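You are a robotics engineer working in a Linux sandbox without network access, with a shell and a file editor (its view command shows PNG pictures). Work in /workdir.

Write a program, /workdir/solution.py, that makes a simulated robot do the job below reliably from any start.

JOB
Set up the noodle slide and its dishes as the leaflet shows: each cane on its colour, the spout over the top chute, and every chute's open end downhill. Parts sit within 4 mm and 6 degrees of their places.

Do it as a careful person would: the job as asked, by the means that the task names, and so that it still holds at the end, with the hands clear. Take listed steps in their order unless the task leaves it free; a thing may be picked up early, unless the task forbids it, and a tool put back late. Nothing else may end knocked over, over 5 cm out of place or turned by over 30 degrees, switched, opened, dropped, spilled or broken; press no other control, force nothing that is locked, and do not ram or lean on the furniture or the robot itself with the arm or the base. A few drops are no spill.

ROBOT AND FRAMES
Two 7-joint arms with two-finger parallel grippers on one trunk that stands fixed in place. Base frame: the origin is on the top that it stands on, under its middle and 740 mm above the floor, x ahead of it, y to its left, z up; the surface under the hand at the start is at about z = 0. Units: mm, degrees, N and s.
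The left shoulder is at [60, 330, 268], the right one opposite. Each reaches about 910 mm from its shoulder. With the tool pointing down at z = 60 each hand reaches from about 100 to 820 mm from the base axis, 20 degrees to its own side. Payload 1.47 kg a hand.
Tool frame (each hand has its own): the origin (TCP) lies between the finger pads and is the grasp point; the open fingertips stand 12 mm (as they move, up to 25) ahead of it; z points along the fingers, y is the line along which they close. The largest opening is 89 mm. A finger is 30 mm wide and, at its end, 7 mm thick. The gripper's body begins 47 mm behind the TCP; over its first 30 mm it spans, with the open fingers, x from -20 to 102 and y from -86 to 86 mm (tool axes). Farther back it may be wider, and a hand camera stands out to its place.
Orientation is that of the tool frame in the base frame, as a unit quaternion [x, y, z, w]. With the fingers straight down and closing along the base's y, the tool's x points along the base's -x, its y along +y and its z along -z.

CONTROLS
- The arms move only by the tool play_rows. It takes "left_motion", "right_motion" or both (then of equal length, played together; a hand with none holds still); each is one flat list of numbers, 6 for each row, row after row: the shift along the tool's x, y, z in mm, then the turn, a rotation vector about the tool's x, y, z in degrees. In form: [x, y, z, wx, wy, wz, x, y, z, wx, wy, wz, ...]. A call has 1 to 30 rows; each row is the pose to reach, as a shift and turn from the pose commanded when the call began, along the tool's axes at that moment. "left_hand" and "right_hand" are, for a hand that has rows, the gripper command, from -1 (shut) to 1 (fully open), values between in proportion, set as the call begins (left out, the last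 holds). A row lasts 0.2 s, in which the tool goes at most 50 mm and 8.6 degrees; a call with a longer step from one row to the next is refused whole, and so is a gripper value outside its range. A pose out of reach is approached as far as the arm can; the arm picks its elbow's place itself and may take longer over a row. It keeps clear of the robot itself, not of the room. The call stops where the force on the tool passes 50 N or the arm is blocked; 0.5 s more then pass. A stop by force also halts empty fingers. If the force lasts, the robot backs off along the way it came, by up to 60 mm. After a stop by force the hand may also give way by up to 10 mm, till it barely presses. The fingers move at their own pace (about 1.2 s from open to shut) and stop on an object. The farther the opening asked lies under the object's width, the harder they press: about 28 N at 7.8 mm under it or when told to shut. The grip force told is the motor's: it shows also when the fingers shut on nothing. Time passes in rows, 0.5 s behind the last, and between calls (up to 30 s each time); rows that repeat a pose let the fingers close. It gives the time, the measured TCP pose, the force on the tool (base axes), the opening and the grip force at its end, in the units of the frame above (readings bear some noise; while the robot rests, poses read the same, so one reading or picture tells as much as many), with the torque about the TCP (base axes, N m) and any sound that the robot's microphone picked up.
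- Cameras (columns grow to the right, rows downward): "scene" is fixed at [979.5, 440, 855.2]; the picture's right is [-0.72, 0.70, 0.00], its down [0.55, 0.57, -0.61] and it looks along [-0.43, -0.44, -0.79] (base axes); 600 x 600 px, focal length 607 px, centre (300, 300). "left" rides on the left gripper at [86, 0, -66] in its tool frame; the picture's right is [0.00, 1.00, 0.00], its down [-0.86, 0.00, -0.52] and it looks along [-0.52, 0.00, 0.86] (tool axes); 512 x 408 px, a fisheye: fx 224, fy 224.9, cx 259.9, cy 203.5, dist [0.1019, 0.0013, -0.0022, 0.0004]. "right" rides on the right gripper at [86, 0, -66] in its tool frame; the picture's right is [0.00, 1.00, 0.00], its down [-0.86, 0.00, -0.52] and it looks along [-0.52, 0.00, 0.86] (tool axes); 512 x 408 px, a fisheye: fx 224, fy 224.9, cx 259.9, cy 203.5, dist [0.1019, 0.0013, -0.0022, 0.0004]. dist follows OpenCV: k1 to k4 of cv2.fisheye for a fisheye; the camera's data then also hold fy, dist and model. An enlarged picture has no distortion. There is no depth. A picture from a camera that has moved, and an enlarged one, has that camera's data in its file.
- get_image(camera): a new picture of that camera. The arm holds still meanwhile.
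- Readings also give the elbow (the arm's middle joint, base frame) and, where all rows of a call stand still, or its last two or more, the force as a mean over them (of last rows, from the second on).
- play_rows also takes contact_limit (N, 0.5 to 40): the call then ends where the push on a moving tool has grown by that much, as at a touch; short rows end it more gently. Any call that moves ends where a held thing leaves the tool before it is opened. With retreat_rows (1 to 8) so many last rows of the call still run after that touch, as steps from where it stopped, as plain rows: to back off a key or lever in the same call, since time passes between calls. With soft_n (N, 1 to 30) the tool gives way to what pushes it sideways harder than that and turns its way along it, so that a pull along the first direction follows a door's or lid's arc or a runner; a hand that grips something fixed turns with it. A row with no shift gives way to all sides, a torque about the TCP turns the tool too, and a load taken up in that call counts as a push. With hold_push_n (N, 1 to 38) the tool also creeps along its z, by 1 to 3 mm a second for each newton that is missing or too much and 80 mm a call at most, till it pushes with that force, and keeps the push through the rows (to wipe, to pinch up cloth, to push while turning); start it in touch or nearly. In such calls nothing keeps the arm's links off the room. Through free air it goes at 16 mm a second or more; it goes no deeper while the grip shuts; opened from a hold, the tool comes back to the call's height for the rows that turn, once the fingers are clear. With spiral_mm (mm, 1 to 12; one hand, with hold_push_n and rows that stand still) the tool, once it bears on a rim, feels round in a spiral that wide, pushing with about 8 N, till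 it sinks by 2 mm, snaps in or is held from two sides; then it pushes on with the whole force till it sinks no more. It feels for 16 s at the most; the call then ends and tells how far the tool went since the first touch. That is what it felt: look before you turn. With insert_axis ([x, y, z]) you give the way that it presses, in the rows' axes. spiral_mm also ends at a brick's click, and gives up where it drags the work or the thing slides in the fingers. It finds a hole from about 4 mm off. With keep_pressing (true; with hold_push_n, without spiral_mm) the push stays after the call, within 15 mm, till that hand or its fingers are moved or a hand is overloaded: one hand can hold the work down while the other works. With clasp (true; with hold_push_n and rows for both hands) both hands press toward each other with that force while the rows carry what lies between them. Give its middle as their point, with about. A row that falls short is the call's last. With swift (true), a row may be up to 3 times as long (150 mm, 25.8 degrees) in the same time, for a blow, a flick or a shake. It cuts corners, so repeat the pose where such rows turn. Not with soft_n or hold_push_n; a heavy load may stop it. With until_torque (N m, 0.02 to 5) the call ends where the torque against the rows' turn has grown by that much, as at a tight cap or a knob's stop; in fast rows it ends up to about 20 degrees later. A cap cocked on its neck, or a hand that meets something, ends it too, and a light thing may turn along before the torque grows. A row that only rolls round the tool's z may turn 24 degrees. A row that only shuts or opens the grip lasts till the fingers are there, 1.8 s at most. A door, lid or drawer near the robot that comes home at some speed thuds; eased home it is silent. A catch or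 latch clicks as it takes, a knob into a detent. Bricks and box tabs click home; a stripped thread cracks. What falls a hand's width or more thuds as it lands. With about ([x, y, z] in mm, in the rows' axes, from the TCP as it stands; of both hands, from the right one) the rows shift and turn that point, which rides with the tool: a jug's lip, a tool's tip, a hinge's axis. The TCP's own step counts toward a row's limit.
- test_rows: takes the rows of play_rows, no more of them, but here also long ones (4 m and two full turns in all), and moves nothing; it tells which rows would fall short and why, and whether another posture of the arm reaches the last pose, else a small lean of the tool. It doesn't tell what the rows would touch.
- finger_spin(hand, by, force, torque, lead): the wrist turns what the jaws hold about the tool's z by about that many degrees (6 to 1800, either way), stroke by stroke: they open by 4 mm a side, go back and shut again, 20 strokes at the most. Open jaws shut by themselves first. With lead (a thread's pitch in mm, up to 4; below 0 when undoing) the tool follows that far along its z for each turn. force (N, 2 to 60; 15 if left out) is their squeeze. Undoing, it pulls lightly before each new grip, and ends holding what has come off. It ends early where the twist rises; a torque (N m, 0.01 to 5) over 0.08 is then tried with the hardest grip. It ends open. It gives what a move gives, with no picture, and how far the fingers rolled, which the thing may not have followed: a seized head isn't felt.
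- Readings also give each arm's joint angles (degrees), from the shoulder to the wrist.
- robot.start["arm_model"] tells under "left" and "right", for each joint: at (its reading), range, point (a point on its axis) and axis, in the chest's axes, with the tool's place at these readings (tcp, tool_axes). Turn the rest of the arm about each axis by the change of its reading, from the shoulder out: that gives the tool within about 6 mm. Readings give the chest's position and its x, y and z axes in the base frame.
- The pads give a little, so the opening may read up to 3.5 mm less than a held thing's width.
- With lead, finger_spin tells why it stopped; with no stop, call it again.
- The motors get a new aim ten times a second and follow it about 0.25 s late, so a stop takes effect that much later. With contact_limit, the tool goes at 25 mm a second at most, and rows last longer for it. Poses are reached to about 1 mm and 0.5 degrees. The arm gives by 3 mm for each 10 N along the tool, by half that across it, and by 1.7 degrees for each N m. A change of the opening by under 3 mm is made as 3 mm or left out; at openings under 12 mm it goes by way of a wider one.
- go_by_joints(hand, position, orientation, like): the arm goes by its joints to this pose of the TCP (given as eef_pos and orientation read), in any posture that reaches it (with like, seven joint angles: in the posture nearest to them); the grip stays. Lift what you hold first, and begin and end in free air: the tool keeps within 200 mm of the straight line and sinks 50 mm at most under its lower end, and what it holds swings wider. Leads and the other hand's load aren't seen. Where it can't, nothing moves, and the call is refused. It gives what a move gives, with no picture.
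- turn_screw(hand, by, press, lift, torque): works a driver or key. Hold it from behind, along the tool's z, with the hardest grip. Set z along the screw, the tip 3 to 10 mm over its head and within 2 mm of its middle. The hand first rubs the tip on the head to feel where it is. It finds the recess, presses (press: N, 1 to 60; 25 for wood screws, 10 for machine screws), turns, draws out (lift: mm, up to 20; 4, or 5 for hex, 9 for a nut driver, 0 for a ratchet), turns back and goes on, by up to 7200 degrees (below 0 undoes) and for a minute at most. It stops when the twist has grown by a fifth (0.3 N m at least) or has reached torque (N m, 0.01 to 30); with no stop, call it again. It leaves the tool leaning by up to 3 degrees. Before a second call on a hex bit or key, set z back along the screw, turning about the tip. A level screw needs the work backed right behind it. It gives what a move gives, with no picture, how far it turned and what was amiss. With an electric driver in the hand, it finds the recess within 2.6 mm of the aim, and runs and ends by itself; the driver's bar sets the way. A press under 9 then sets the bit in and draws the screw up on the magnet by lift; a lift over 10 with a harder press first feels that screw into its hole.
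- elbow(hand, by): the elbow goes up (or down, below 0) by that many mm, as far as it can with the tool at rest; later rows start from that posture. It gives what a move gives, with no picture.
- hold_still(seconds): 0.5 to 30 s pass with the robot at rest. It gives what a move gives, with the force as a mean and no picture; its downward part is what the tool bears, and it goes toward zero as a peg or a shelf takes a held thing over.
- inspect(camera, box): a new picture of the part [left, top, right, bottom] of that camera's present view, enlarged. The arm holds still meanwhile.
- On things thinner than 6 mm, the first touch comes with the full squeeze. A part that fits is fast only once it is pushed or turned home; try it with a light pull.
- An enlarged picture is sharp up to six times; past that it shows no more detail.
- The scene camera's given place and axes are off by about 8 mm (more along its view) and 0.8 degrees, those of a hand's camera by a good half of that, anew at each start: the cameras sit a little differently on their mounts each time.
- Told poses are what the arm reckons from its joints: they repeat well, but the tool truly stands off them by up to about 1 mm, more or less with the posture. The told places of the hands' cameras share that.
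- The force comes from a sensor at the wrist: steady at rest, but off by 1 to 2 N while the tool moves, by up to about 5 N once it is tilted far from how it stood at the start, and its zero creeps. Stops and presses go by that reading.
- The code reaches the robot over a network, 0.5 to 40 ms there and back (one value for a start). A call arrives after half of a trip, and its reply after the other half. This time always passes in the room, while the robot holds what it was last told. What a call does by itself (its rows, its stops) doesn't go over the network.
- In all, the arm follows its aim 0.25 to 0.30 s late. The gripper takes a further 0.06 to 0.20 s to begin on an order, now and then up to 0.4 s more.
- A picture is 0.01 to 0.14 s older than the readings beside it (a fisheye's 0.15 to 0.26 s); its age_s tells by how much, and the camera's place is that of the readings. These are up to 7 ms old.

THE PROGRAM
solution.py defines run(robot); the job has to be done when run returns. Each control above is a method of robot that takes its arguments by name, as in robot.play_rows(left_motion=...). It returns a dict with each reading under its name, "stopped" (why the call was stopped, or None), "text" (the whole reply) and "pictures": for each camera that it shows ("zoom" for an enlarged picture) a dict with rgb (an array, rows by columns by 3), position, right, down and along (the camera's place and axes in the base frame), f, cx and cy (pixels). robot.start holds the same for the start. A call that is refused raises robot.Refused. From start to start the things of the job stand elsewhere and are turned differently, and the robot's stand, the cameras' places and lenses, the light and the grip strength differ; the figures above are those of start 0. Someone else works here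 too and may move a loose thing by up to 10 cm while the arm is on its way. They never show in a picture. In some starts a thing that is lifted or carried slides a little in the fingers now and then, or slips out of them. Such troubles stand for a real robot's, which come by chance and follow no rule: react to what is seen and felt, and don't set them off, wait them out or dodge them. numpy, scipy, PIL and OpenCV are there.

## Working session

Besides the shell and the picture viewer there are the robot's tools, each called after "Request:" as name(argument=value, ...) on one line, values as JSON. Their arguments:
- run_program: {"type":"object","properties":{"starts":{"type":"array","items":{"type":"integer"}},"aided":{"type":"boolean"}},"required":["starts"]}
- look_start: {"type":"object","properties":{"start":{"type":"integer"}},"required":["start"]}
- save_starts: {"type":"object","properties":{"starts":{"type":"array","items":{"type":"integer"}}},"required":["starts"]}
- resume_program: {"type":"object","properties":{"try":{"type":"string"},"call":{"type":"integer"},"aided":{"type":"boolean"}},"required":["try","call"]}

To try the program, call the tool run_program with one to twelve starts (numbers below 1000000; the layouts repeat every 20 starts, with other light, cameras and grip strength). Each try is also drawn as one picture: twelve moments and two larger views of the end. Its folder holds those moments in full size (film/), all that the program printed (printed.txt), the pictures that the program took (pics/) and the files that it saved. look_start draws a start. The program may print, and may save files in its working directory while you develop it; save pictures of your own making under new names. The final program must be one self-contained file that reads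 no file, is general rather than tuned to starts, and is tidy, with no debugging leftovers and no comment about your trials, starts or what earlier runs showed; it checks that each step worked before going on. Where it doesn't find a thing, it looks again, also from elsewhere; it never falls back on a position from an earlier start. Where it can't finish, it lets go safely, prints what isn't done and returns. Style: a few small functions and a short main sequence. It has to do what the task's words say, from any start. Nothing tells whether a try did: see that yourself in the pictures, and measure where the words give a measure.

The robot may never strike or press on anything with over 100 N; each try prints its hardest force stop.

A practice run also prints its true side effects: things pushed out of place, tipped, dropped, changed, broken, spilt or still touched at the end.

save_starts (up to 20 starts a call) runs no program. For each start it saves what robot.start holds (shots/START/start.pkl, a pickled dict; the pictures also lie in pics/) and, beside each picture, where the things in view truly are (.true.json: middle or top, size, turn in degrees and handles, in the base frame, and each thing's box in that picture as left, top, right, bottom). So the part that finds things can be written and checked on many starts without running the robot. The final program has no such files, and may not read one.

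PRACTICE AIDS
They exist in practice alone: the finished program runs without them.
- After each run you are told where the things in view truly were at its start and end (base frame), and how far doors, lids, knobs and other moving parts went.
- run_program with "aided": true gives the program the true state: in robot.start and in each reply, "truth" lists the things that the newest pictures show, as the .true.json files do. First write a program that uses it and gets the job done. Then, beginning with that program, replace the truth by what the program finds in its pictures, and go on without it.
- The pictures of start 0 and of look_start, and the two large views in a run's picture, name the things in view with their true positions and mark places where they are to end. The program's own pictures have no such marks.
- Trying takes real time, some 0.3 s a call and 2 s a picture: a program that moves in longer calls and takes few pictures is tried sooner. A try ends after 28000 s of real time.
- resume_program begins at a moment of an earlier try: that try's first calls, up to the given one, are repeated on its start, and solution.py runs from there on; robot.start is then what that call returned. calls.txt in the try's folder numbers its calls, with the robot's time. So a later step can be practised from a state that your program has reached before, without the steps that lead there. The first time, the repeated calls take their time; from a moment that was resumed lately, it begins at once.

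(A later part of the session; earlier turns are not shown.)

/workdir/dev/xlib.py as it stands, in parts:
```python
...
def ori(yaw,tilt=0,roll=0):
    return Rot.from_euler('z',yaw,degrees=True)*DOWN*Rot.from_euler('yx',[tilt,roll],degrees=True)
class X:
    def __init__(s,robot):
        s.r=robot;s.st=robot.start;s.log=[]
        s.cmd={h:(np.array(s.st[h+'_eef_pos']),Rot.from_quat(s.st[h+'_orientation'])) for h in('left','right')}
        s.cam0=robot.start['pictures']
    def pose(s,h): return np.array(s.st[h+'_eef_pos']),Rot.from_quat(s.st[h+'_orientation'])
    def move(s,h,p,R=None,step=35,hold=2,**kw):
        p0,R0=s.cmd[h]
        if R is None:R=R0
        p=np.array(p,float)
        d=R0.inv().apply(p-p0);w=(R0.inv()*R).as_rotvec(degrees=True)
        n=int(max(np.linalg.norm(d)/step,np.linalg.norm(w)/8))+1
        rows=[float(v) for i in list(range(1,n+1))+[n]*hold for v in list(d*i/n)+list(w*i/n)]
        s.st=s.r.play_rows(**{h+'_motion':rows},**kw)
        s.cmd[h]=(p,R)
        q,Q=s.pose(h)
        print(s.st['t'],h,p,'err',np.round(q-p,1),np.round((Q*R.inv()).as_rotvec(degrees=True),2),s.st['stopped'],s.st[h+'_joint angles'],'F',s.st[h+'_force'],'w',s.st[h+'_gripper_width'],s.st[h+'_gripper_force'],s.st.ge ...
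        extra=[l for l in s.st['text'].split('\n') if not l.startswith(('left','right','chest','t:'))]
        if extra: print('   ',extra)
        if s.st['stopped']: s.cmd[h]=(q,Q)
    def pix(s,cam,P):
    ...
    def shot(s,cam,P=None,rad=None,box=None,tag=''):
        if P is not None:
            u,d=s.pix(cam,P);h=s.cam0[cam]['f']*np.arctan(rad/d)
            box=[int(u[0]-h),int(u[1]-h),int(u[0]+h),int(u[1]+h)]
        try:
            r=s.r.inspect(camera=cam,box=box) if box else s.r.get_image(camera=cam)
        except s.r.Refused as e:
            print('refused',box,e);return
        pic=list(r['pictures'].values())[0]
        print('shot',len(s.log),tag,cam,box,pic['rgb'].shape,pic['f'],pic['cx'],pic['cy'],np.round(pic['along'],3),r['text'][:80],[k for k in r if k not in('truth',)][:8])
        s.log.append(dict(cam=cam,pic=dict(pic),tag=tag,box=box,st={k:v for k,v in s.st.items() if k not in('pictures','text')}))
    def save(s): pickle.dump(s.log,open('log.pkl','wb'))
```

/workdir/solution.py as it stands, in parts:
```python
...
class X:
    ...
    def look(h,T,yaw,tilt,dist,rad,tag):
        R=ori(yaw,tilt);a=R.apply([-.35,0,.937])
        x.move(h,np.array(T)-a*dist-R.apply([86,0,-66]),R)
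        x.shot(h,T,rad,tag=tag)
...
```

View /workdir/tmp/a.png

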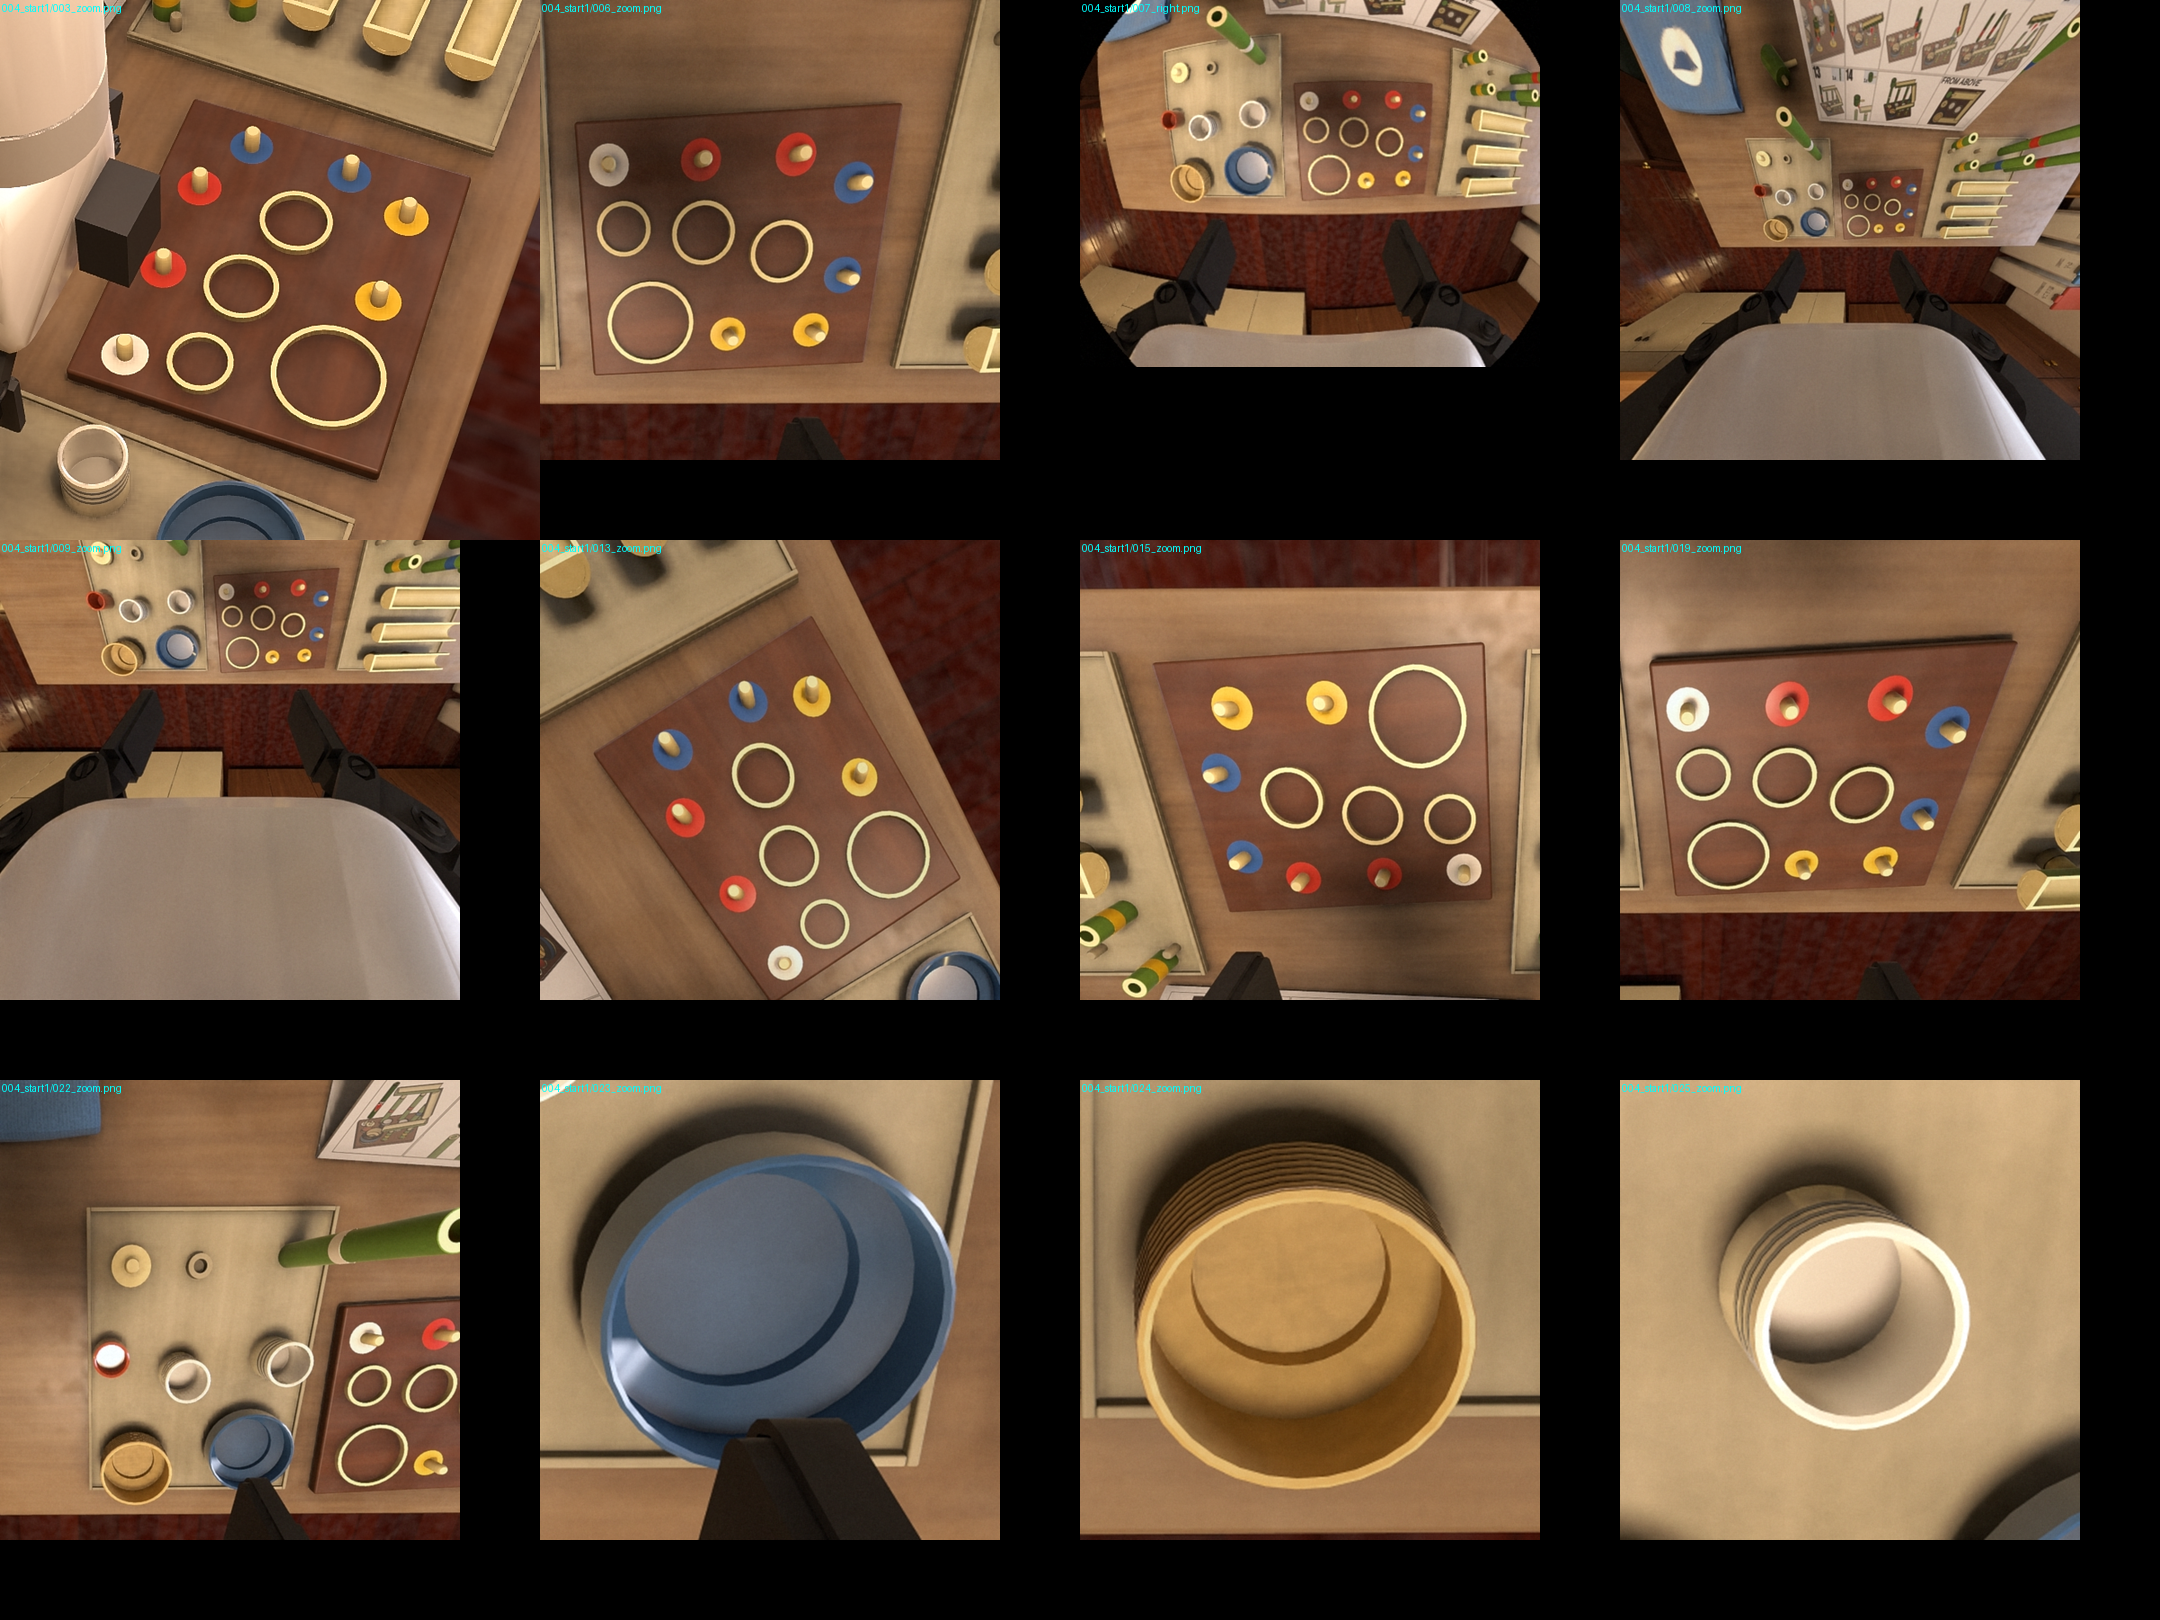

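```bash
cd /workdir; cat > dev/show.py <<'E'
import sys,pickle,numpy as np
from PIL import Image,ImageDraw
def mont(ims,cols,size,out='/workdir/tmp/a.png',labels=None):
    M=Image.new('RGB',(size*cols,size*((len(ims)+cols-1)//cols)))
    for k,i in enumerate(ims):
        i=Image.fromarray(i);s=size/max(i.size);i=i.resize((int(i.width*s),int(i.height*s)),Image.LANCZOS)
        if labels: ImageDraw.Draw(i).text((2,2),str(labels[k]),fill=(0,255,255))
        M.paste(i,(size*(k%cols),size*(k//cols)))
    M.save(out)
if __name__=='__main__':
    L=pickle.load(open(sys.argv[1]+'/log.pkl','rb'))
    sel=[i for i,l in enumerate(L) if l['tag'] in sys.argv[4:] or str(i) in sys.argv[4:]]
    mont([L[i]['pic']['rgb'] for i in sel],int(sys.argv[2]),int(sys.argv[3]),labels=sel)
E
python3 dev/show.py runs/004_start1 4 400 spout lid socket
```

```text
(no output)
```

View /workdir/tmp/a.png

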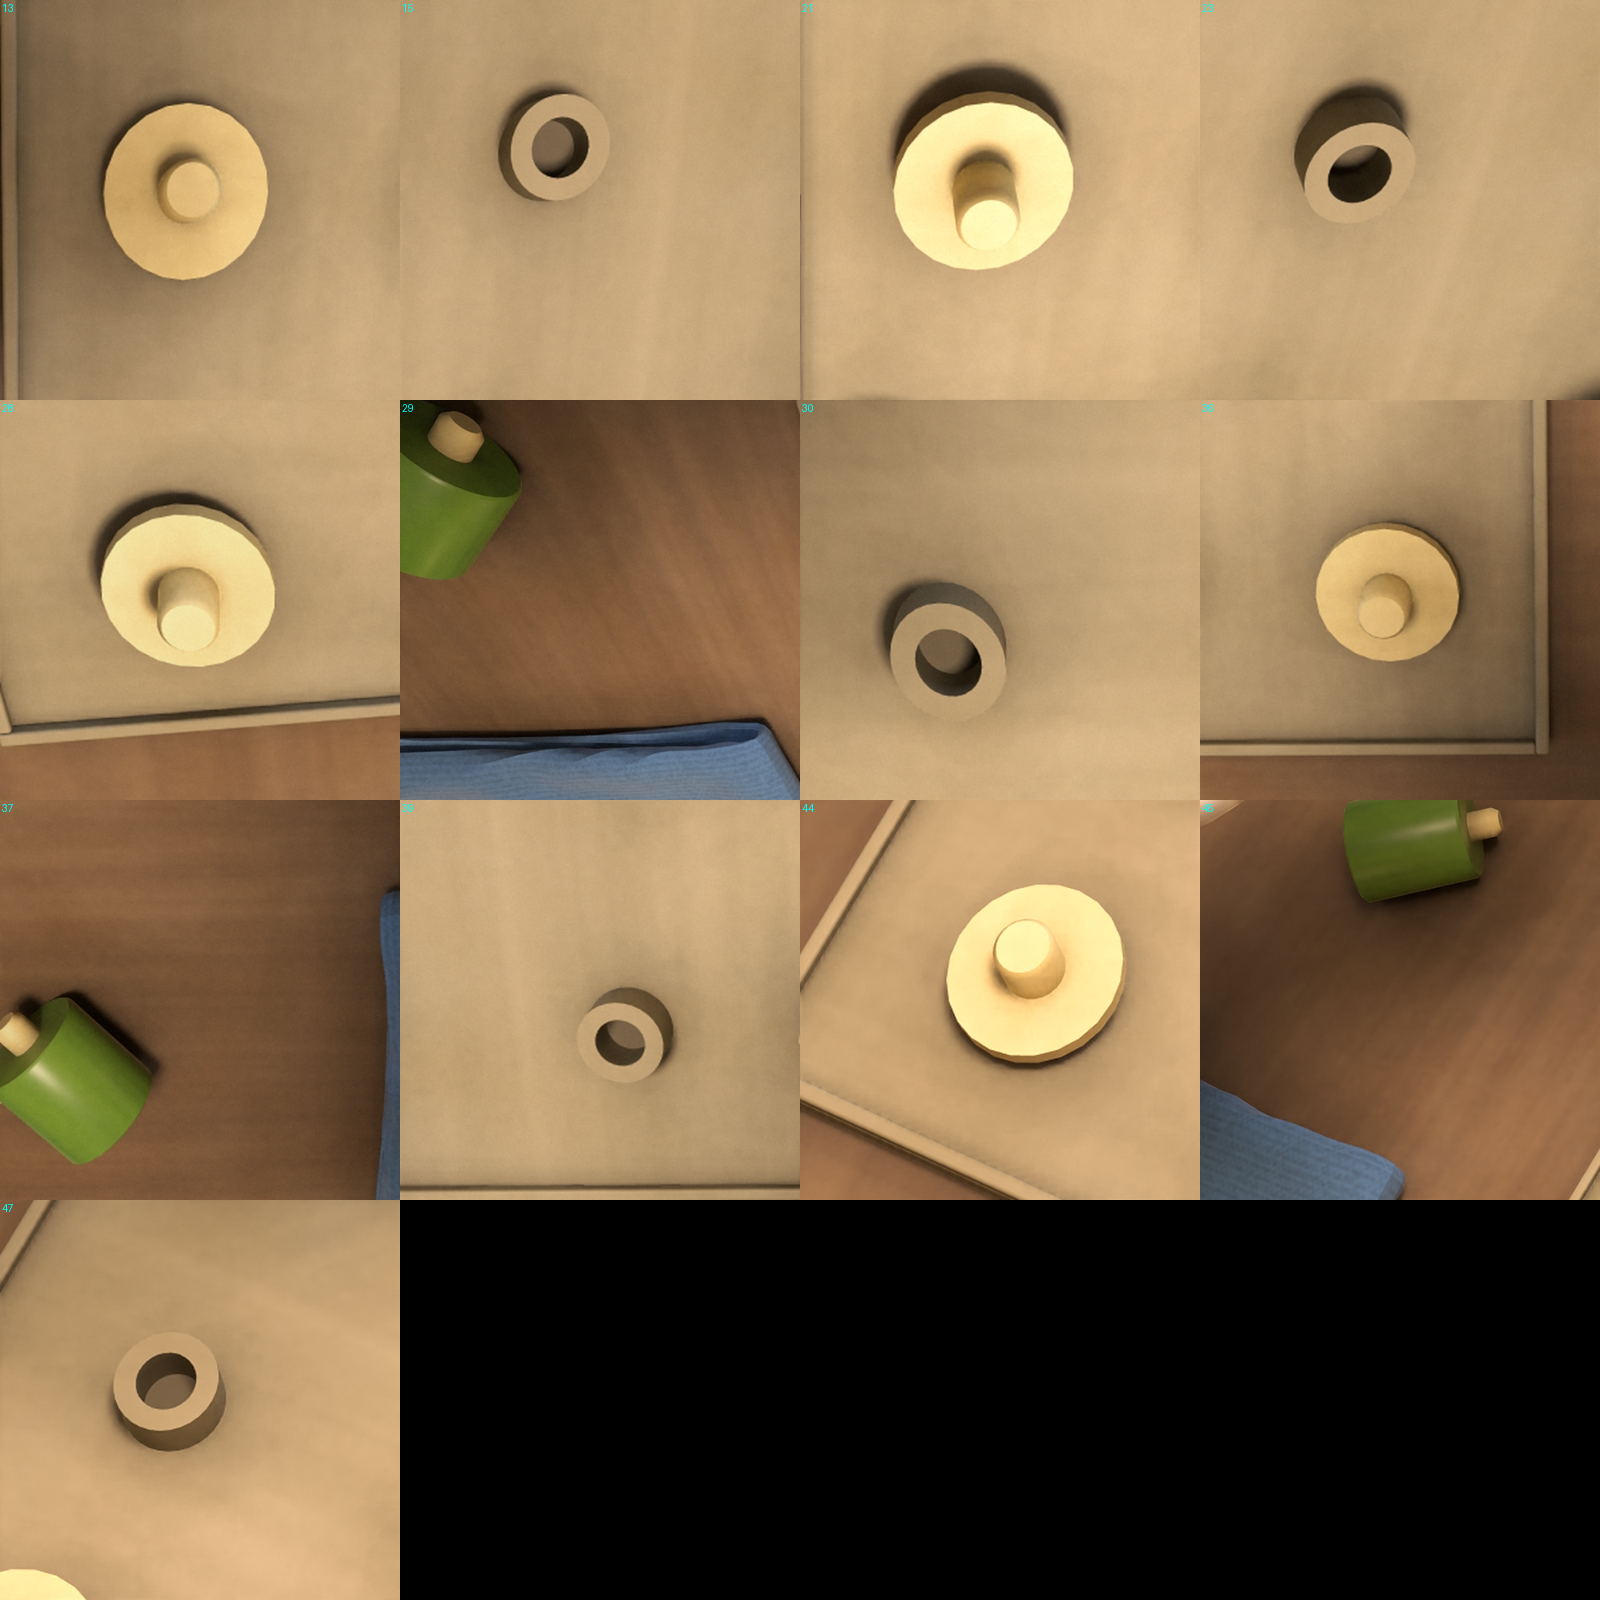

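```bash
cd /workdir; python3 - <<'E'
s=open('dev/xlib.py').read()
s=s.replace("if s.st['stopped']: s.cmd","if s.st['stopped'] or np.linalg.norm(q-p)>4: s.cmd")
s=s.replace("box=[int(u[0]-h),int(u[1]-h),int(u[0]+h),int(u[1]+h)]","H,W=s.cam0[cam]['rgb'].shape[:2];box=[int(v) for v in np.clip([u[0]-h,u[1]-h,u[0]+h,u[1]+h],0,[W,H,W,H])]")
s=s.replace("        print('shot',len(s.log),tag,cam,box,pic['rgb'].shape,pic['f'],pic['cx'],pic['cy'],np.round(pic['along'],3),r['text'][:80],[k for k in r if k not in('truth',)][:8])\n","        for t in r.get('truth') or []:\n            if ('white' in t['name'] or 'spout' in t['name'] or t['size'][0]>280 or t['size'][1]>280 or len(r['truth'])<12) and str(t) not in SEEN: SEEN.add(str(t));print(t)\n")
s=s.replace("class X:","SEEN=set()\nclass X:")
s+='''    def look(s,h,T,yaw,tilt,dist,rad,tag,a=(-.35,0,.937)):
        R=ori(yaw,tilt);a=R.apply(a)
        s.move(h,np.round(np.array(T)-a*dist-R.apply([86,0,-66])),R)
        s.shot(h,T,rad,tag=tag)
'''
open('dev/xlib.py','w').write(s)
E
cat > dev/e2.py <<'E'
def run(robot):
    x=X(robot)
    B=[598,-27,16]
    x.move('right',[400,-380,330],ori(0))
    for yaw,tilt in [(0,0),(60,-10),(120,10),(170,0),(90,-15)]:
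        x.look('left',B,yaw,tilt,350,190,'base')
    x.look('left',[500,280,40],0,0,400,260,'tray')
    for k,p,r in [('yellow',[415,189,31],40),('blue',[475,295,54],60),('red',[430,335,76],85),('chute',[539,275,45],105)]: x.shot('left',p,r,tag=k)
    S=[320,-305,20]
    for yaw,tilt in [(0,10),(-80,-20),(-130,-15),(-180,-20),(-220,-20),(-120,0)]:
        x.look('right',S,yaw,tilt,330,55,'spout')
    x.move('right',[560,-620,250],ori(-90,-20))
    x.move('right',[560,-560,100],ori(-90,-45))
    parts=dict(basin=([650,-255,23],62),basket=([670,-386,28],56),cup=([562,-337,29],42),pot=([542,-415,22],36),lid=([450,-395,20],32),white=([450,-235,100],110))
    for k,(p,r) in parts.items(): x.shot('right',p,r,tag=k)
    x.move('right',[560,-500,300],ori(-90,-20))
    x.move('left',[539,275,200],ori(90))
    x.shot('left',[539,275,45],105,tag='chute')
    x.move('left',[539,275,62],ori(90),left_hand=0.3)
    x.shot('left',tag='held')
    x.move('left',[539,275,62],ori(90),left_hand=-1,hold=5)
    x.shot('left',box=[110,60,410,360],tag='held')
    x.move('left',[539,275,100],ori(90),step=5)
    x.move('left',[539,275,250],ori(90))
    x.move('left',[520,150,250],ori(0))
    x.shot('left',box=[110,60,410,360],tag='held')
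    x.move('right',[520,-170,300],ori(-90,-59))
    x.shot('right',[520,150,235],105,tag='side')
    x.shot('right',[520,150,370],200,tag='side')
    x.move('left',[520,150,250],ori(90))
    x.shot('right',[520,150,245],70,tag='side')
    x.shot('right',[520,150,370],200,tag='side')
    x.move('left',[539,275,250],ori(90))
    x.move('left',[539,275,90],ori(90))
    x.move('left',[539,275,57],ori(90),step=3,contact_limit=6)
    x.move('left',x.cmd['left'][0],ori(90),left_hand=0.3,hold=5)
    x.move('left',[539,275,250],ori(90))
    x.move('left',[520,150,250],ori(90))
    for g in [1,0.3,-0.2,-0.6,-1]:
        x.move('left',[520,150,250],ori(90),left_hand=g,hold=6)
        x.shot('right',[520,150,290],120,tag='grip')
        x.shot('left',box=[110,100,410,400],tag='own')
    x.move('left',[520,150,250],ori(0))
    x.shot('right',[520,150,290],120,tag='grip')
    x.move('right',[450,-400,330],ori(-90,-20))
    x.move('left',[640,100,200],ori(90,-30),left_hand=1)
    x.move('left',[640,-40,100],ori(90,-45))
    x.shot('left',[650,-255,23],62,tag='basin')
    x.move('left',[640,200,150],ori(90,-40))
    x.shot('left',[660,40,20],70,tag='peg')
    x.shot('left',B,170,tag='base')
    r=robot.test_rows(left_motion=[0,0,-100,0,0,0, -300,0,200,0,0,0, -300,0,500,0,0,90])
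    print(r)
    r=robot.test_rows(left_motion=[0,0,-100,0,0,0])
    print(r)
    x.save()
E
cat dev/xlib.py dev/e2.py > solution.py
```

```text
(no output)
```

Request:
run_program(starts=[1], aided=true)

```text
start 1: the program ran to its end; ended at 103 s after 86 calls; force stops 0; side effects: none; picture: runs/005_start1/film.png
truly, at the start (base frame, mm): noodle slide base middle [598.0, -27.0, 18.0], turned 93.0 degrees; basin middle [650.0, -255.0, 23.0], turned 90.0 degrees; draining basket middle [670.0, -386.0, 28.0], turned 100.0 degrees; dipping cup middle [545.0, -235.0, 29.0], turned 90.0 degrees; dipping cup middle [562.0, -337.0, 29.0], turned 170.0 degrees; ginger pot middle [542.0, -415.0, 22.0], turned 52.0 degrees; pot lid middle [450.0, -395.0, 20.0], turned 90.0 degrees; yellow banded cane middle [415.0, 189.0, 31.0], turned -146.0 degrees; yellow banded cane middle [475.0, 215.0, 31.0], turned 90.0 degrees; bamboo chute middle [675.0, 275.0, 36.0], turned 90.0 degrees; blue banded cane middle [268.0, 276.0, 48.0], turned -68.0 degrees; blue banded cane middle [475.0, 295.0, 54.0], turned 90.0 degrees; bamboo chute middle [607.0, 275.0, 36.0], turned 90.0 degrees; red banded cane middle [430.0, 335.0, 76.0], turned 90.0 degrees; red banded cane middle [475.0, 375.0, 76.0], turned 90.0 degrees; bamboo chute middle [539.0, 275.0, 36.0], turned 90.0 degrees
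truly, at the end (base frame, mm): noodle slide base middle [598.0, -27.0, 18.0], turned 93.0 degrees; basin middle [650.0, -255.0, 23.0], turned 90.0 degrees; draining basket middle [670.0, -386.0, 28.0], turned 100.0 degrees; dipping cup middle [545.0, -235.0, 29.0], turned 90.0 degrees; dipping cup middle [562.0, -337.0, 29.0], turned 170.0 degrees; ginger pot middle [542.0, -415.0, 22.0], turned 52.0 degrees; pot lid middle [450.0, -395.0, 20.0], turned 90.0 degrees; yellow banded cane middle [415.0, 189.0, 31.0], turned -146.0 degrees; yellow banded cane middle [475.0, 215.0, 31.0], turned 90.0 degrees; bamboo chute middle [675.0, 275.0, 36.0], turned 90.0 degrees; blue banded cane middle [268.0, 276.0, 48.0], turned -68.0 degrees; blue banded cane middle [475.0, 295.0, 54.0], turned 90.0 degrees; bamboo chute middle [607.0, 275.0, 36.0], turned 90.0 degrees; red banded cane middle [430.0, 335.0, 76.0], turned 90.0 degrees; red banded cane middle [475.0, 375.0, 76.0], turned 90.0 degrees; bamboo chute middle [540.0, 275.0, 36.0], turned 90.0 degrees
6.0]}, {'name': 'bamboo chute', 'centre': [540.0, 275.0, 36.0], 'size': [180.0, 40.0, 58.0], 'yaw': 90.0, 'tilt': 0, 'foot_top_z': [7.0, 65.0]}], 'pictures': {}}
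{'stopped': None, 'text': 'every row is in reach', 'every row is in reach': '', 'truth': [{'name': 'noodle slide base', 'centre': [598.0, -27.0, 18.0], 'size': [270.0, 230.0, 36.0], 'yaw': 93.0, 'tilt': 0, 'foot_top_z': [0.0, 36.0]}, {'name': 'basin', 'centre': [650.0, -255.0, 23.0], 'size': [96.0, 96.0, 34.0], 'yaw': 90.0, 'tilt': 0, 'foot_top_z': [6.0, 40.0]}, {'name': 'draining basket', 'centre': [670.0, -386.0, 28.0], 'size': [80.0, 80.0, 44.0], 'yaw': 100.0, 'tilt': 0, 'foot_top_z': [6.0, 50.0]}, {'name': 'dipping cup', 'centre': [545.0, -235.0, 29.0], 'size': [46.0, 46.0, 46.0], 'yaw': 90.0, 'tilt': 0, 'foot_top_z': [6.0, 52.0]}, {'name': 'dipping cup', 'centre': [562.0, -337.0, 29.0], 'size': [46.0, 46.0, 46.0], 'yaw': 170.0, 'tilt': 0, 'foot_top_z': [6.0, 52.0]}, {'name': 'ginger pot', 'centre': [542.0, -415.0, 22.0], 'size': [38.0, 38.0, 32.0], 'yaw': 52.0, 'tilt': 0, 'foot_top_z': [6.0, 38.0]}, {'name': 'pot lid', 'centre': [450.0, -395.0, 20.0], 'size': [40.0, 40.0, 27.0], 'yaw': 90.0, 'tilt': 0, 'foot_top_z': [6.0, 33.0]}, {'name': 'yellow banded cane', 'centre': [415.0, 189.0, 31.0], 'size': [24.0, 24.0, 50.0], 'yaw': -146.0, 'tilt': 0, 'foot_top_z': [6.0, 56.0]}, {'name': 'yellow banded cane', 'centre': [475.0, 215.0, 31.0], 'size': [24.0, 24.0, 50.0], 'yaw': 90.0, 'tilt': 0, 'foot_top_z': [6.0, 56.0]}, {'name': 'bamboo chute', 'centre': [675.0, 275.0, 36.0], 'size': [180.0, 40.0, 58.0], 'yaw': 90.0, 'tilt': 0, 'foot_top_z': [7.0, 65.0]}, {'name': 'blue banded cane', 'centre': [268.0, 276.0, 48.0], 'size': [24.0, 24.0, 95.0], 'yaw': -68.0, 'tilt': 0, 'foot_top_z': [0.0, 95.0]}, {'name': 'blue banded cane', 'centre': [475.0, 295.0, 54.0], 'size': [24.0, 24.0, 95.0], 'yaw': 90.0, 'tilt': 0, 'foot_top_z': [6.0, 101.0]}, {'name': 'bamboo chute', 'centre': [607.0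, 275.0, 36.0], 'size': [180.0, 40.0, 58.0], 'yaw': 90.0, 'tilt': 0, 'foot_top_z': [7.0, 65.0]}, {'name': 'red banded cane', 'centre': [430.0, 335.0, 76.0], 'size': [24.0, 24.0, 140.0], 'yaw': 90.0, 'tilt': 0, 'foot_top_z': [6.0, 146.0]}, {'name': 'red banded cane', 'centre': [475.0, 375.0, 76.0], 'size': [24.0, 24.0, 140.0], 'yaw': 90.0, 'tilt': 0, 'foot_top_z': [6.0, 146.0]}, {'name': 'bamboo chute', 'centre': [540.0, 275.0, 36.0], 'size': [180.0, 40.0, 58.0], 'yaw': 90.0, 'tilt': 0, 'foot_top_z': [7.0, 65.0]}], 'pictures': {}}
```

```bash
cd /workdir; sed "s/'truth.*//" runs/005_start1/printed.txt | cut -c1-330 | sed 's/  */ /g' | awk 'NR<14 || /name|stopped|\[.[a-z]/ || (NR>18)' | cut -c1-250; python3 dev/show.py runs/005_start1 4 420 side held grip
```

```text
2.0 right [ 400. -380. 330.] err [0.1 0.3 0.1] [0. 0. 0.11] None [66.2, -49.9, -47.8, 122.6, -34.7, 94.9, -152.7] F [0.1, 0.0, 0.1] w 88.8 0.1 [360.0, -60.0]
4.8 left [562. -27. 278.] err [ 0.3 -0.1 0. ] [-0.11 0. 0.11] None [52.6, 31.6, -26.2, 68.4, 13.5, 82.8, -151.7] F [0.0, 0.0, -0.3] w 88.8 0.1 [30.0, -340.0]
7.4 left [557. -98. 268.] err [0.5 0.3 0.2] [ 0.18 -0.24 0.12] None [58.7, 49.5, -35.3, 43.3, 15.9, 93.6, -85.1] F [-0.3, 0.3, -0.3] w 88.8 0.1 [90.0, -270.0]
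10.1 left [593. -19. 280.] err [0.4 0.2 0.2] [-0.21 0.17 -0.15] None [63.2, 32.4, -45.9, 75.8, 30.0, 73.8, -43.3] F [0.2, 0.0, -0.1] w 88.8 0.0 [140.0, -230.0]
12.1 left [634. -33. 278.] err [-3.2 2.7 -1.2] [-0.39 -0.54 -3.55] None [40.2, 59.8, -43.2, 21.6, 37.6, 102.9, 11.7] F [-0.2, 0.0, -0.7] w 88.8 0.0 [190.0, -160.0]
12.9 left [ 598. -130. 260.] err [31.1 98.4 17.4] [-13.54 -9.8 75.1 ] None [41.2, 58.2, -41.2, 24.6, 35.4, 101.6, 10.5] F [0.3, -0.2, -0.5] w 88.8 0.0 [190.0, -160.0]
18.2 left [446. 280. 349.] err [ 0.5 -0.5 0.7] [ 0.23 -0.34 -0.11] None [64.5, -26.5, -44.3, 113.9, -18.5, 85.8, -155.3] F [0.0, -0.1, -0.3] w 88.8 0.1 [70.0, -350.0]
20.2 right [ 333. -305. 265.] err [0.1 0.4 0.2] [ 0.01 -0.24 0.11] None [66.3, -49.7, -44.6, 136.4, -26.6, 92.4, -143.0] F [0.0, -0.1, 0.1] w 88.8 0.0 [360.0, -90.0]
23.4 right [ 301. -196. 238.] err [ 0.3 0.3 -0.3] [-0.18 -0.12 0.15] None [50.4, -31.1, -6.1, 143.5, -19.8, 80.2, -49.0] F [0.1, -0.3, -0.1] w 88.8 0.1 [280.0, -190.0]
25.8 right [ 379. -235. 247.] err [0.3 0. 0.2] [-0.08 -0.08 -0.11] None [36.7, -16.7, -13.6, 128.8, -10.5, 81.3, -22.9] F [0.0, -0.1, -0.1] w 88.8 0.1 [200.0, -160.0]
28.2 right [ 431. -305. 238.] err [0.3 0.3 0.5] [0.13 0.04 0.09] None [25.4, -2.5, -21.9, 116.0, 0.4, 86.4, 3.5] F [-0.2, 0.0, 0.2] w 88.8 0.1 [170.0, -180.0]
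30.5 right [ 405. -376. 238.] err [0.3 0.9 0. ] [0.02 0.08 0.23] None [20.3, -10.5, -31.6, 123.5, 4.3, 83.1, 28.6] F [-0.1, 0.2, 0.2] w 88.8 0.0 [150.0, -280.0]
34.1 right [ 335. -279. 263.] err [-0.3 0.5 0.1] [0. 0. 0.1] None [38.5, -43.3, -21.4, 144.8, -14.9, 76.9, -34.0] F [0.2, -0.1, 0.1] w 88.8 0.1 [310.0, -210.0]
refused [512, 0, 512, 0] the box must be [left, top, right, bottom]
refused [512, 0, 512, 0] the box must be [left, top, right, bottom]
refused [204, 0, 345, 0] the box must be [left, top, right, bottom]
refused [24, 0, 220, 0] the box must be [left, top, right, bottom]
refused [0, 0, 0, 0] the box must be [left, top, right, bottom]
refused [0, 0, 0, 0] the box must be [left, top, right, bottom]
41.9 right [ 560. -500. 300.] err [0.1 0.2 0.5] [-0.03 0.04 0.24] None [51.8, 13.5, -69.1, 101.6, -7.1, 67.9, -103.9] F [0.0, -0.3, -0.2] w 88.8 0.1 [320.0, -70.0]
45.3 left [539. 275. 200.] err [0.9 0.4 1.4] [0.08 0.08 0. ] None [53.1, 6.0, -48.0, 116.6, 5.1, 59.5, -87.4] F [-0.2, 0.0, -0.1] w 88.8 0.0 [90.0, -300.0]
47.1 left [539. 275. 62.] err [0.8 1.1 0.5] [ 0.32 -0. -0.16] None [48.2, 23.0, -42.5, 124.4, 23.5, 40.6, -100.2] F [-0.1, -0.4, -0.3] w 58.0 0.1 [80.0, -300.0]
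49.5 left [539. 275. 62.] err [0.8 1.1 0.6] [ 0.32 -0.16 -0.16] None [48.2, 23.0, -42.5, 124.4, 23.4, 40.6, -100.2] F [-0.2, -0.2, -0.2] w 39.5 25.2 [80.0, -300.0]
52.2 left [539. 275. 100.] err [1.2 0.2 1.1] [ 0.32 -0.16 -0.16] None [50.7, 17.7, -45.6, 123.4, 17.4, 45.3, -96.0] F [-0.2, -0.3, -0.5] w 39.5 26.2 [80.0, -300.0]
54.2 left [539. 275. 250.] err [0.9 0.1 1.1] [ 0.32 -0.16 -0.16] None [53.7, 2.5, -47.9, 111.1, 1.7, 67.2, -84.8] F [-0.1, 0.0, -0.5] w 39.5 25.3 [90.0, -260.0]
57.6 left [520. 150. 250.] err [0. 0.1 0.9] [ 0.11 -0.23 0.23] None [55.3, 4.5, -35.0, 108.8, 2.6, 67.4, -160.4] F [0.0, 0.0, -0.4] w 39.5 25.7 [10.0, -360.0]
60.6 right [ 520. -170. 300.] err [0.3 0.3 0. ] [-0.04 0.03 -0.11] None [79.8, 38.7, -56.6, 83.8, -21.6, 99.1, -66.4] F [-0.2, -0.6, -0.2] w 88.8 0.0 [290.0, -120.0]
refused [113, 0, 313, 0] the box must be [left, top, right, bottom]
refused [97, 408, 404, 408] the box must be [left, top, right, bottom]
64.0 left [520. 150. 250.] err [0.4 0.1 0.7] [ 0.41 -0.24 -0.16] None [55.6, 4.6, -35.2, 108.7, 2.3, 67.4, -70.6] F [-0.3, -0.3, -0.6] w 39.5 26.0 [100.0, -280.0]
refused [163, 0, 302, 0] the box must be [left, top, right, bottom]
refused [103, 408, 410, 408] the box must be [left, top, right, bottom]
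65.9 left [539. 275. 250.] err [ 0.4 -0.1 0.9] [ 0.49 -0.32 -0.32] None [46.5, 1.9, -40.2, 111.5, 0.8, 66.8, -84.3] F [-0.1, -0.3, -0.4] w 39.5 25.7 [90.0, -260.0]
67.9 left [539. 275. 90.] err [0.8 1. 1.3] [ 0.49 -0.32 -0.16] None [46.0, 17.6, -40.5, 124.2, 16.0, 43.1, -95.1] F [-0.3, -0.2, -0.8] w 39.5 25.2 [90.0, -300.0]
70.9 left [539. 275. 57.] err [1.1 1. 5.8] [ 0.41 -0.24 -0.32] stopped in row 12 (left hand): the force on the tool changed by as much as was asked; the commanded pose now lies on the row's line, as far along as the tool got [43.5, 21.3, -37.5, 124.8
 ["stopped in row 12 (left hand): the force on the tool changed by as much as was asked; the commanded pose now lies on the row's line, as far along as the tool got"]
72.7 left [540.1 276. 62.8] err [0.1 0.1 0. ] [-0.16 0. 0.32] None [42.9, 21.3, -37.2, 124.6, 20.4, 39.9, -98.0] F [-0.1, -0.1, 0.1] w 57.7 0.1 [90.0, -300.0]
74.9 left [539. 275. 250.] err [-0.2 0.7 -0.3] [-0.16 0. 0.16] None [46.6, 2.0, -40.8, 111.6, 1.7, 66.9, -84.6] F [0.1, 0.1, -0.3] w 57.7 0.0 [90.0, -260.0]
76.7 left [520. 150. 250.] err [ 1.1 0.3 -0.1] [-0.16 0. 0.16] None [52.4, 4.6, -32.3, 108.7, 2.9, 67.3, -70.7] F [-0.3, 0.2, -0.1] w 57.7 0.0 [100.0, -280.0]
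79.3 left [520. 150. 250.] err [ 1.1 0.4 -0.1] [-0.32 0. 0.16] None [52.4, 4.6, -32.3, 108.7, 2.9, 67.3, -70.7] F [-0.1, 0.1, -0.2] w 88.5 0.0 [100.0, -280.0]
refused [135, 408, 358, 408] the box must be [left, top, right, bottom]
81.9 left [520. 150. 250.] err [ 1.1 0.4 -0.1] [-0.32 0. 0.16] None [52.4, 4.6, -32.3, 108.7, 2.9, 67.3, -70.7] F [-0.6, -0.3, -0.4] w 57.7 0.1 [100.0, -280.0]
refused [135, 408, 358, 408] the box must be [left, top, right, bottom]
84.6 left [520. 150. 250.] err [ 1.1 0.4 -0.1] [-0.32 0. 0.16] None [52.4, 4.6, -32.3, 108.7, 2.9, 67.3, -70.7] F [-0.3, 0.0, -0.2] w 35.6 0.1 [100.0, -280.0]
refused [135, 408, 358, 408] the box must be [left, top, right, bottom]
87.0 left [520. 150. 250.] err [1. 0.3 0.7] [-0.32 0. 0.16] None [52.4, 4.6, -32.3, 108.6, 2.9, 67.5, -70.7] F [-0.1, -0.2, 0.2] w 17.6 0.0 [100.0, -280.0]
refused [135, 408, 358, 408] the box must be [left, top, right, bottom]
89.5 left [520. 150. 250.] err [1. 0.3 0.7] [-0.32 0. 0.16] None [52.4, 4.6, -32.3, 108.6, 2.9, 67.4, -70.7] F [-0.2, -0.1, -0.2] w 0.0 20.8 [100.0, -280.0]
refused [135, 408, 358, 408] the box must be [left, top, right, bottom]
93.0 left [520. 150. 250.] err [0.9 0.5 0.3] [-0.11 0.11 0.34] None [46.2, 4.5, -25.8, 108.5, 2.2, 67.6, -160.0] F [-0.3, -0.2, -0.4] w 0.0 20.8 [10.0, -360.0]
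refused [135, 408, 358, 408] the box must be [left, top, right, bottom]
95.4 right [ 450. -400. 330.] err [-0.1 0.3 0. ] [0.05 0.09 0.07] None [78.9, -39.3, -55.0, 116.1, -48.3, 99.5, -59.8] F [0.1, -0.2, 0.0] w 88.8 0.1 [250.0, -130.0]
98.8 left [640. 100. 200.] err [1. 0.7 0.1] [-0.41 0.21 0.14] None [47.0, 52.5, -33.5, 52.2, -1.2, 92.7, -67.6] F [-0.3, -0.4, 0.1] w 88.5 0.0 [110.0, -260.0]
100.4 left [640. -40. 100.] err [ 0.3 104.1 73.5] [-11.28 0.06 0.29] None [40.5, 71.7, -31.6, 18.9, -0.2, 108.4, -64.5] F [-0.4, -0.5, 0.1] w 88.5 0.0 [110.0, -240.0]
refused [184, 0, 288, 0] the box must be [left, top, right, bottom]
102.4 left [640. 200. 150.] err [-0.6 -0.1 -0.2] [0.1 0.05 0.1 ] None [50.2, 47.8, -37.3, 75.5, -10.9, 78.4, -66.8] F [-0.2, -0.6, 0.1] w 88.5 0.1 [120.0, -270.0]
refused [84, 0, 296, 0] the box must be [left, top, right, bottom]
refused [245, 0, 512, 0] the box must be [left, top, right, bottom]
{'stopped': None, 'text': 'every row is in reach', 'every row is in reach': '', 
{'stopped': None, 'text': 'every row is in reach', 'every row is in reach': '', 
```

View /workdir/tmp/a.png

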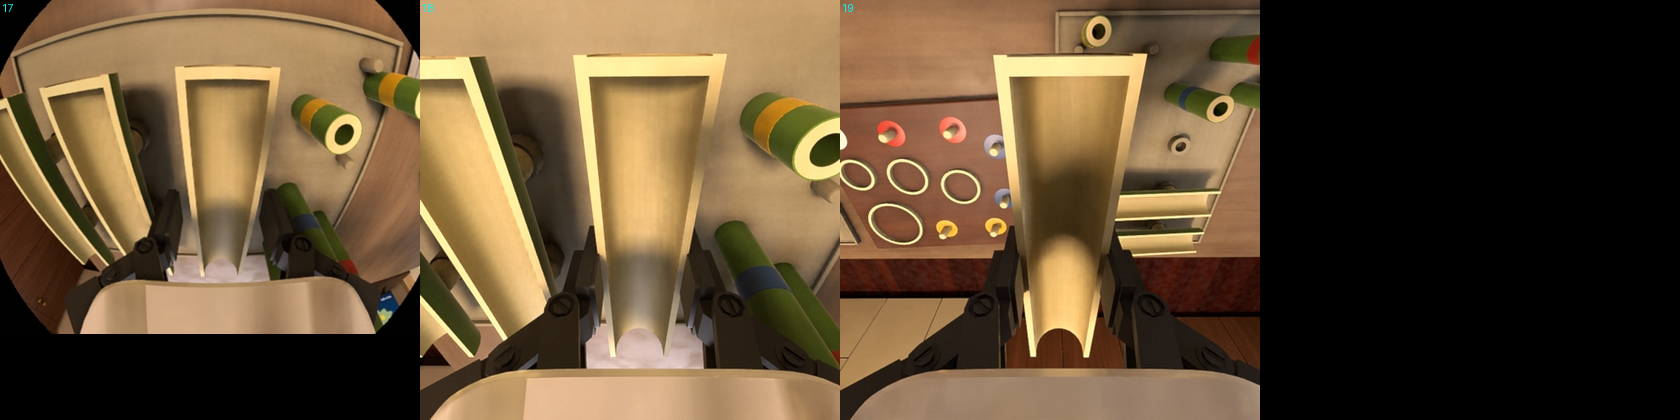

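```bash
cd /workdir; cat > dev/e3.py <<'E'
LOG=open('log.txt','w')
def print(*a): LOG.write(' '.join(map(str,a))+'\n');LOG.flush()
def run(robot):
    x=X(robot)
    B=[598,-27,16]
    x.move('right',[450,-450,330],ori(-130))
    x.move('right',[560,-620,250],ori(-270,-20))
    x.move('right',[560,-560,60],ori(-270,-45))
    parts=dict(basin=([650,-255,23],62),basket=([670,-386,28],56),cup=([562,-337,29],42),pot=([542,-415,22],36),lid=([450,-395,20],32),white=([450,-235,100],110))
    for k,(p,r) in parts.items(): x.shot('right',p,r,tag=k)
    x.move('right',[560,-500,300],ori(-270,-20))
    x.move('left',[539,275,200],ori(90),left_hand=0.3)
    x.move('left',[539,275,62],ori(90))
    x.move('left',[539,275,62],ori(90),left_hand=-1,hold=5)
    x.move('left',[539,275,100],ori(90),step=5)
    x.move('left',[539,275,250],ori(90))
    x.move('left',[560,150,330],ori(0))
    x.move('right',[560,-170,230],ori(-270,-59))
    x.shot('right',[560,150,305],105,tag='side')
    x.shot('right',[560,150,450],200,tag='side')
    x.move('left',[560,150,330],ori(90))
    x.shot('right',[560,150,315],70,tag='side')
    x.shot('right',[560,150,450],200,tag='side')
    x.move('left',[539,275,250],ori(90))
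    x.move('left',[539,275,90],ori(90))
    x.move('left',[539,275,57],ori(90),step=3,contact_limit=6)
    x.move('left',x.cmd['left'][0],ori(90),left_hand=0.3,hold=5)
    x.move('left',[539,275,250],ori(90))
    x.move('left',[560,150,300],ori(90))
    for g in [1,0.3,-0.2,-1]:
        x.move('left',[560,150,300],ori(90),left_hand=g,hold=6)
        x.shot('right',[560,150,350],110,tag='grip')
        x.shot('left',box=[110,100,410,400],tag='own')
    x.move('left',[560,150,300],ori(0))
    x.shot('right',[560,150,350],120,tag='grip')
    x.move('right',[560,-170,330],ori(-270,-59))
    x.move('right',[450,-400,330],ori(-270,-20))
    x.move('left',[560,200,300],ori(180),left_hand=1)
    x.move('left',[640,100,200],ori(270,-30))
    x.move('left',[640,-60,75],ori(270,-45))
    x.shot('left',[650,-255,23],62,tag='basin')
    x.move('left',[640,-60,150],ori(270,-45))
    x.move('left',[640,160,120],ori(270,-30))
    x.shot('left',[660,20,20],60,tag='peg')
    x.shot('left',B,150,tag='base')
    r=robot.test_rows(left_motion=[0,0,-100,0,0,0, 300,0,200,0,0,0, 300,0,700,0,0,0,0,0,-100,0,0,-170,0,0,-100,0,0,0])
    print(r['text'])
    x.save()
E
cat dev/xlib.py dev/e3.py > solution.py
```

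```text
(no output)
```

Request:
run_program(starts=[1], aided=true)

```text
start 1: the program ran to its end; ended at 83 s after 53 calls; force stops 0; side effects: none; picture: runs/006_start1/film.png
truly, at the start (base frame, mm): noodle slide base middle [598.0, -27.0, 18.0], turned 93.0 degrees; basin middle [650.0, -255.0, 23.0], turned 90.0 degrees; draining basket middle [670.0, -386.0, 28.0], turned 100.0 degrees; dipping cup middle [545.0, -235.0, 29.0], turned 90.0 degrees; dipping cup middle [562.0, -337.0, 29.0], turned 170.0 degrees; ginger pot middle [542.0, -415.0, 22.0], turned 52.0 degrees; pot lid middle [450.0, -395.0, 20.0], turned 90.0 degrees; yellow banded cane middle [415.0, 189.0, 31.0], turned -146.0 degrees; yellow banded cane middle [475.0, 215.0, 31.0], turned 90.0 degrees; bamboo chute middle [675.0, 275.0, 36.0], turned 90.0 degrees; blue banded cane middle [268.0, 276.0, 48.0], turned -68.0 degrees; blue banded cane middle [475.0, 295.0, 54.0], turned 90.0 degrees; bamboo chute middle [607.0, 275.0, 36.0], turned 90.0 degrees; red banded cane middle [430.0, 335.0, 76.0], turned 90.0 degrees; red banded cane middle [475.0, 375.0, 76.0], turned 90.0 degrees; bamboo chute middle [539.0, 275.0, 36.0], turned 90.0 degrees
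truly, at the end (base frame, mm): noodle slide base middle [598.0, -27.0, 18.0], turned 93.0 degrees; basin middle [650.0, -255.0, 23.0], turned 90.0 degrees; draining basket middle [670.0, -386.0, 28.0], turned 100.0 degrees; dipping cup middle [545.0, -235.0, 29.0], turned 90.0 degrees; dipping cup middle [562.0, -337.0, 29.0], turned 170.0 degrees; ginger pot middle [542.0, -415.0, 22.0], turned 52.0 degrees; pot lid middle [450.0, -395.0, 20.0], turned 90.0 degrees; yellow banded cane middle [415.0, 189.0, 31.0], turned -146.0 degrees; yellow banded cane middle [475.0, 215.0, 31.0], turned 90.0 degrees; bamboo chute middle [675.0, 275.0, 36.0], turned 90.0 degrees; blue banded cane middle [268.0, 276.0, 48.0], turned -68.0 degrees; blue banded cane middle [475.0, 295.0, 54.0], turned 90.0 degrees; bamboo chute middle [607.0, 275.0, 36.0], turned 90.0 degrees; red banded cane middle [430.0, 335.0, 76.0], turned 90.0 degrees; red banded cane middle [475.0, 375.0, 76.0], turned 90.0 degrees; bamboo chute middle [540.0, 275.0, 36.0], turned 90.0 degrees
```

```bash
cd /workdir; grep -v "^[0-9]" runs/006_start1/log.txt | cut -c1-400 | grep -v "cup\|pot\|chute\|blue\|red\|yellow\|bas"; python3 dev/show.py runs/006_start1 4 450 side grip basket lid basin peg pot cup white
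```

```text
    ["stopped in row 13 (left hand): the force on the tool changed by as much as was asked; the commanded pose now lies on the row's line, as far along as the tool got"]
left hand would fall short: row 3, 4, 5 (row 3: joint 2 at its end (1 is at the shoulder); short by 319.0 mm and 0.0 degrees; another posture of the arm reaches the last pose)
```

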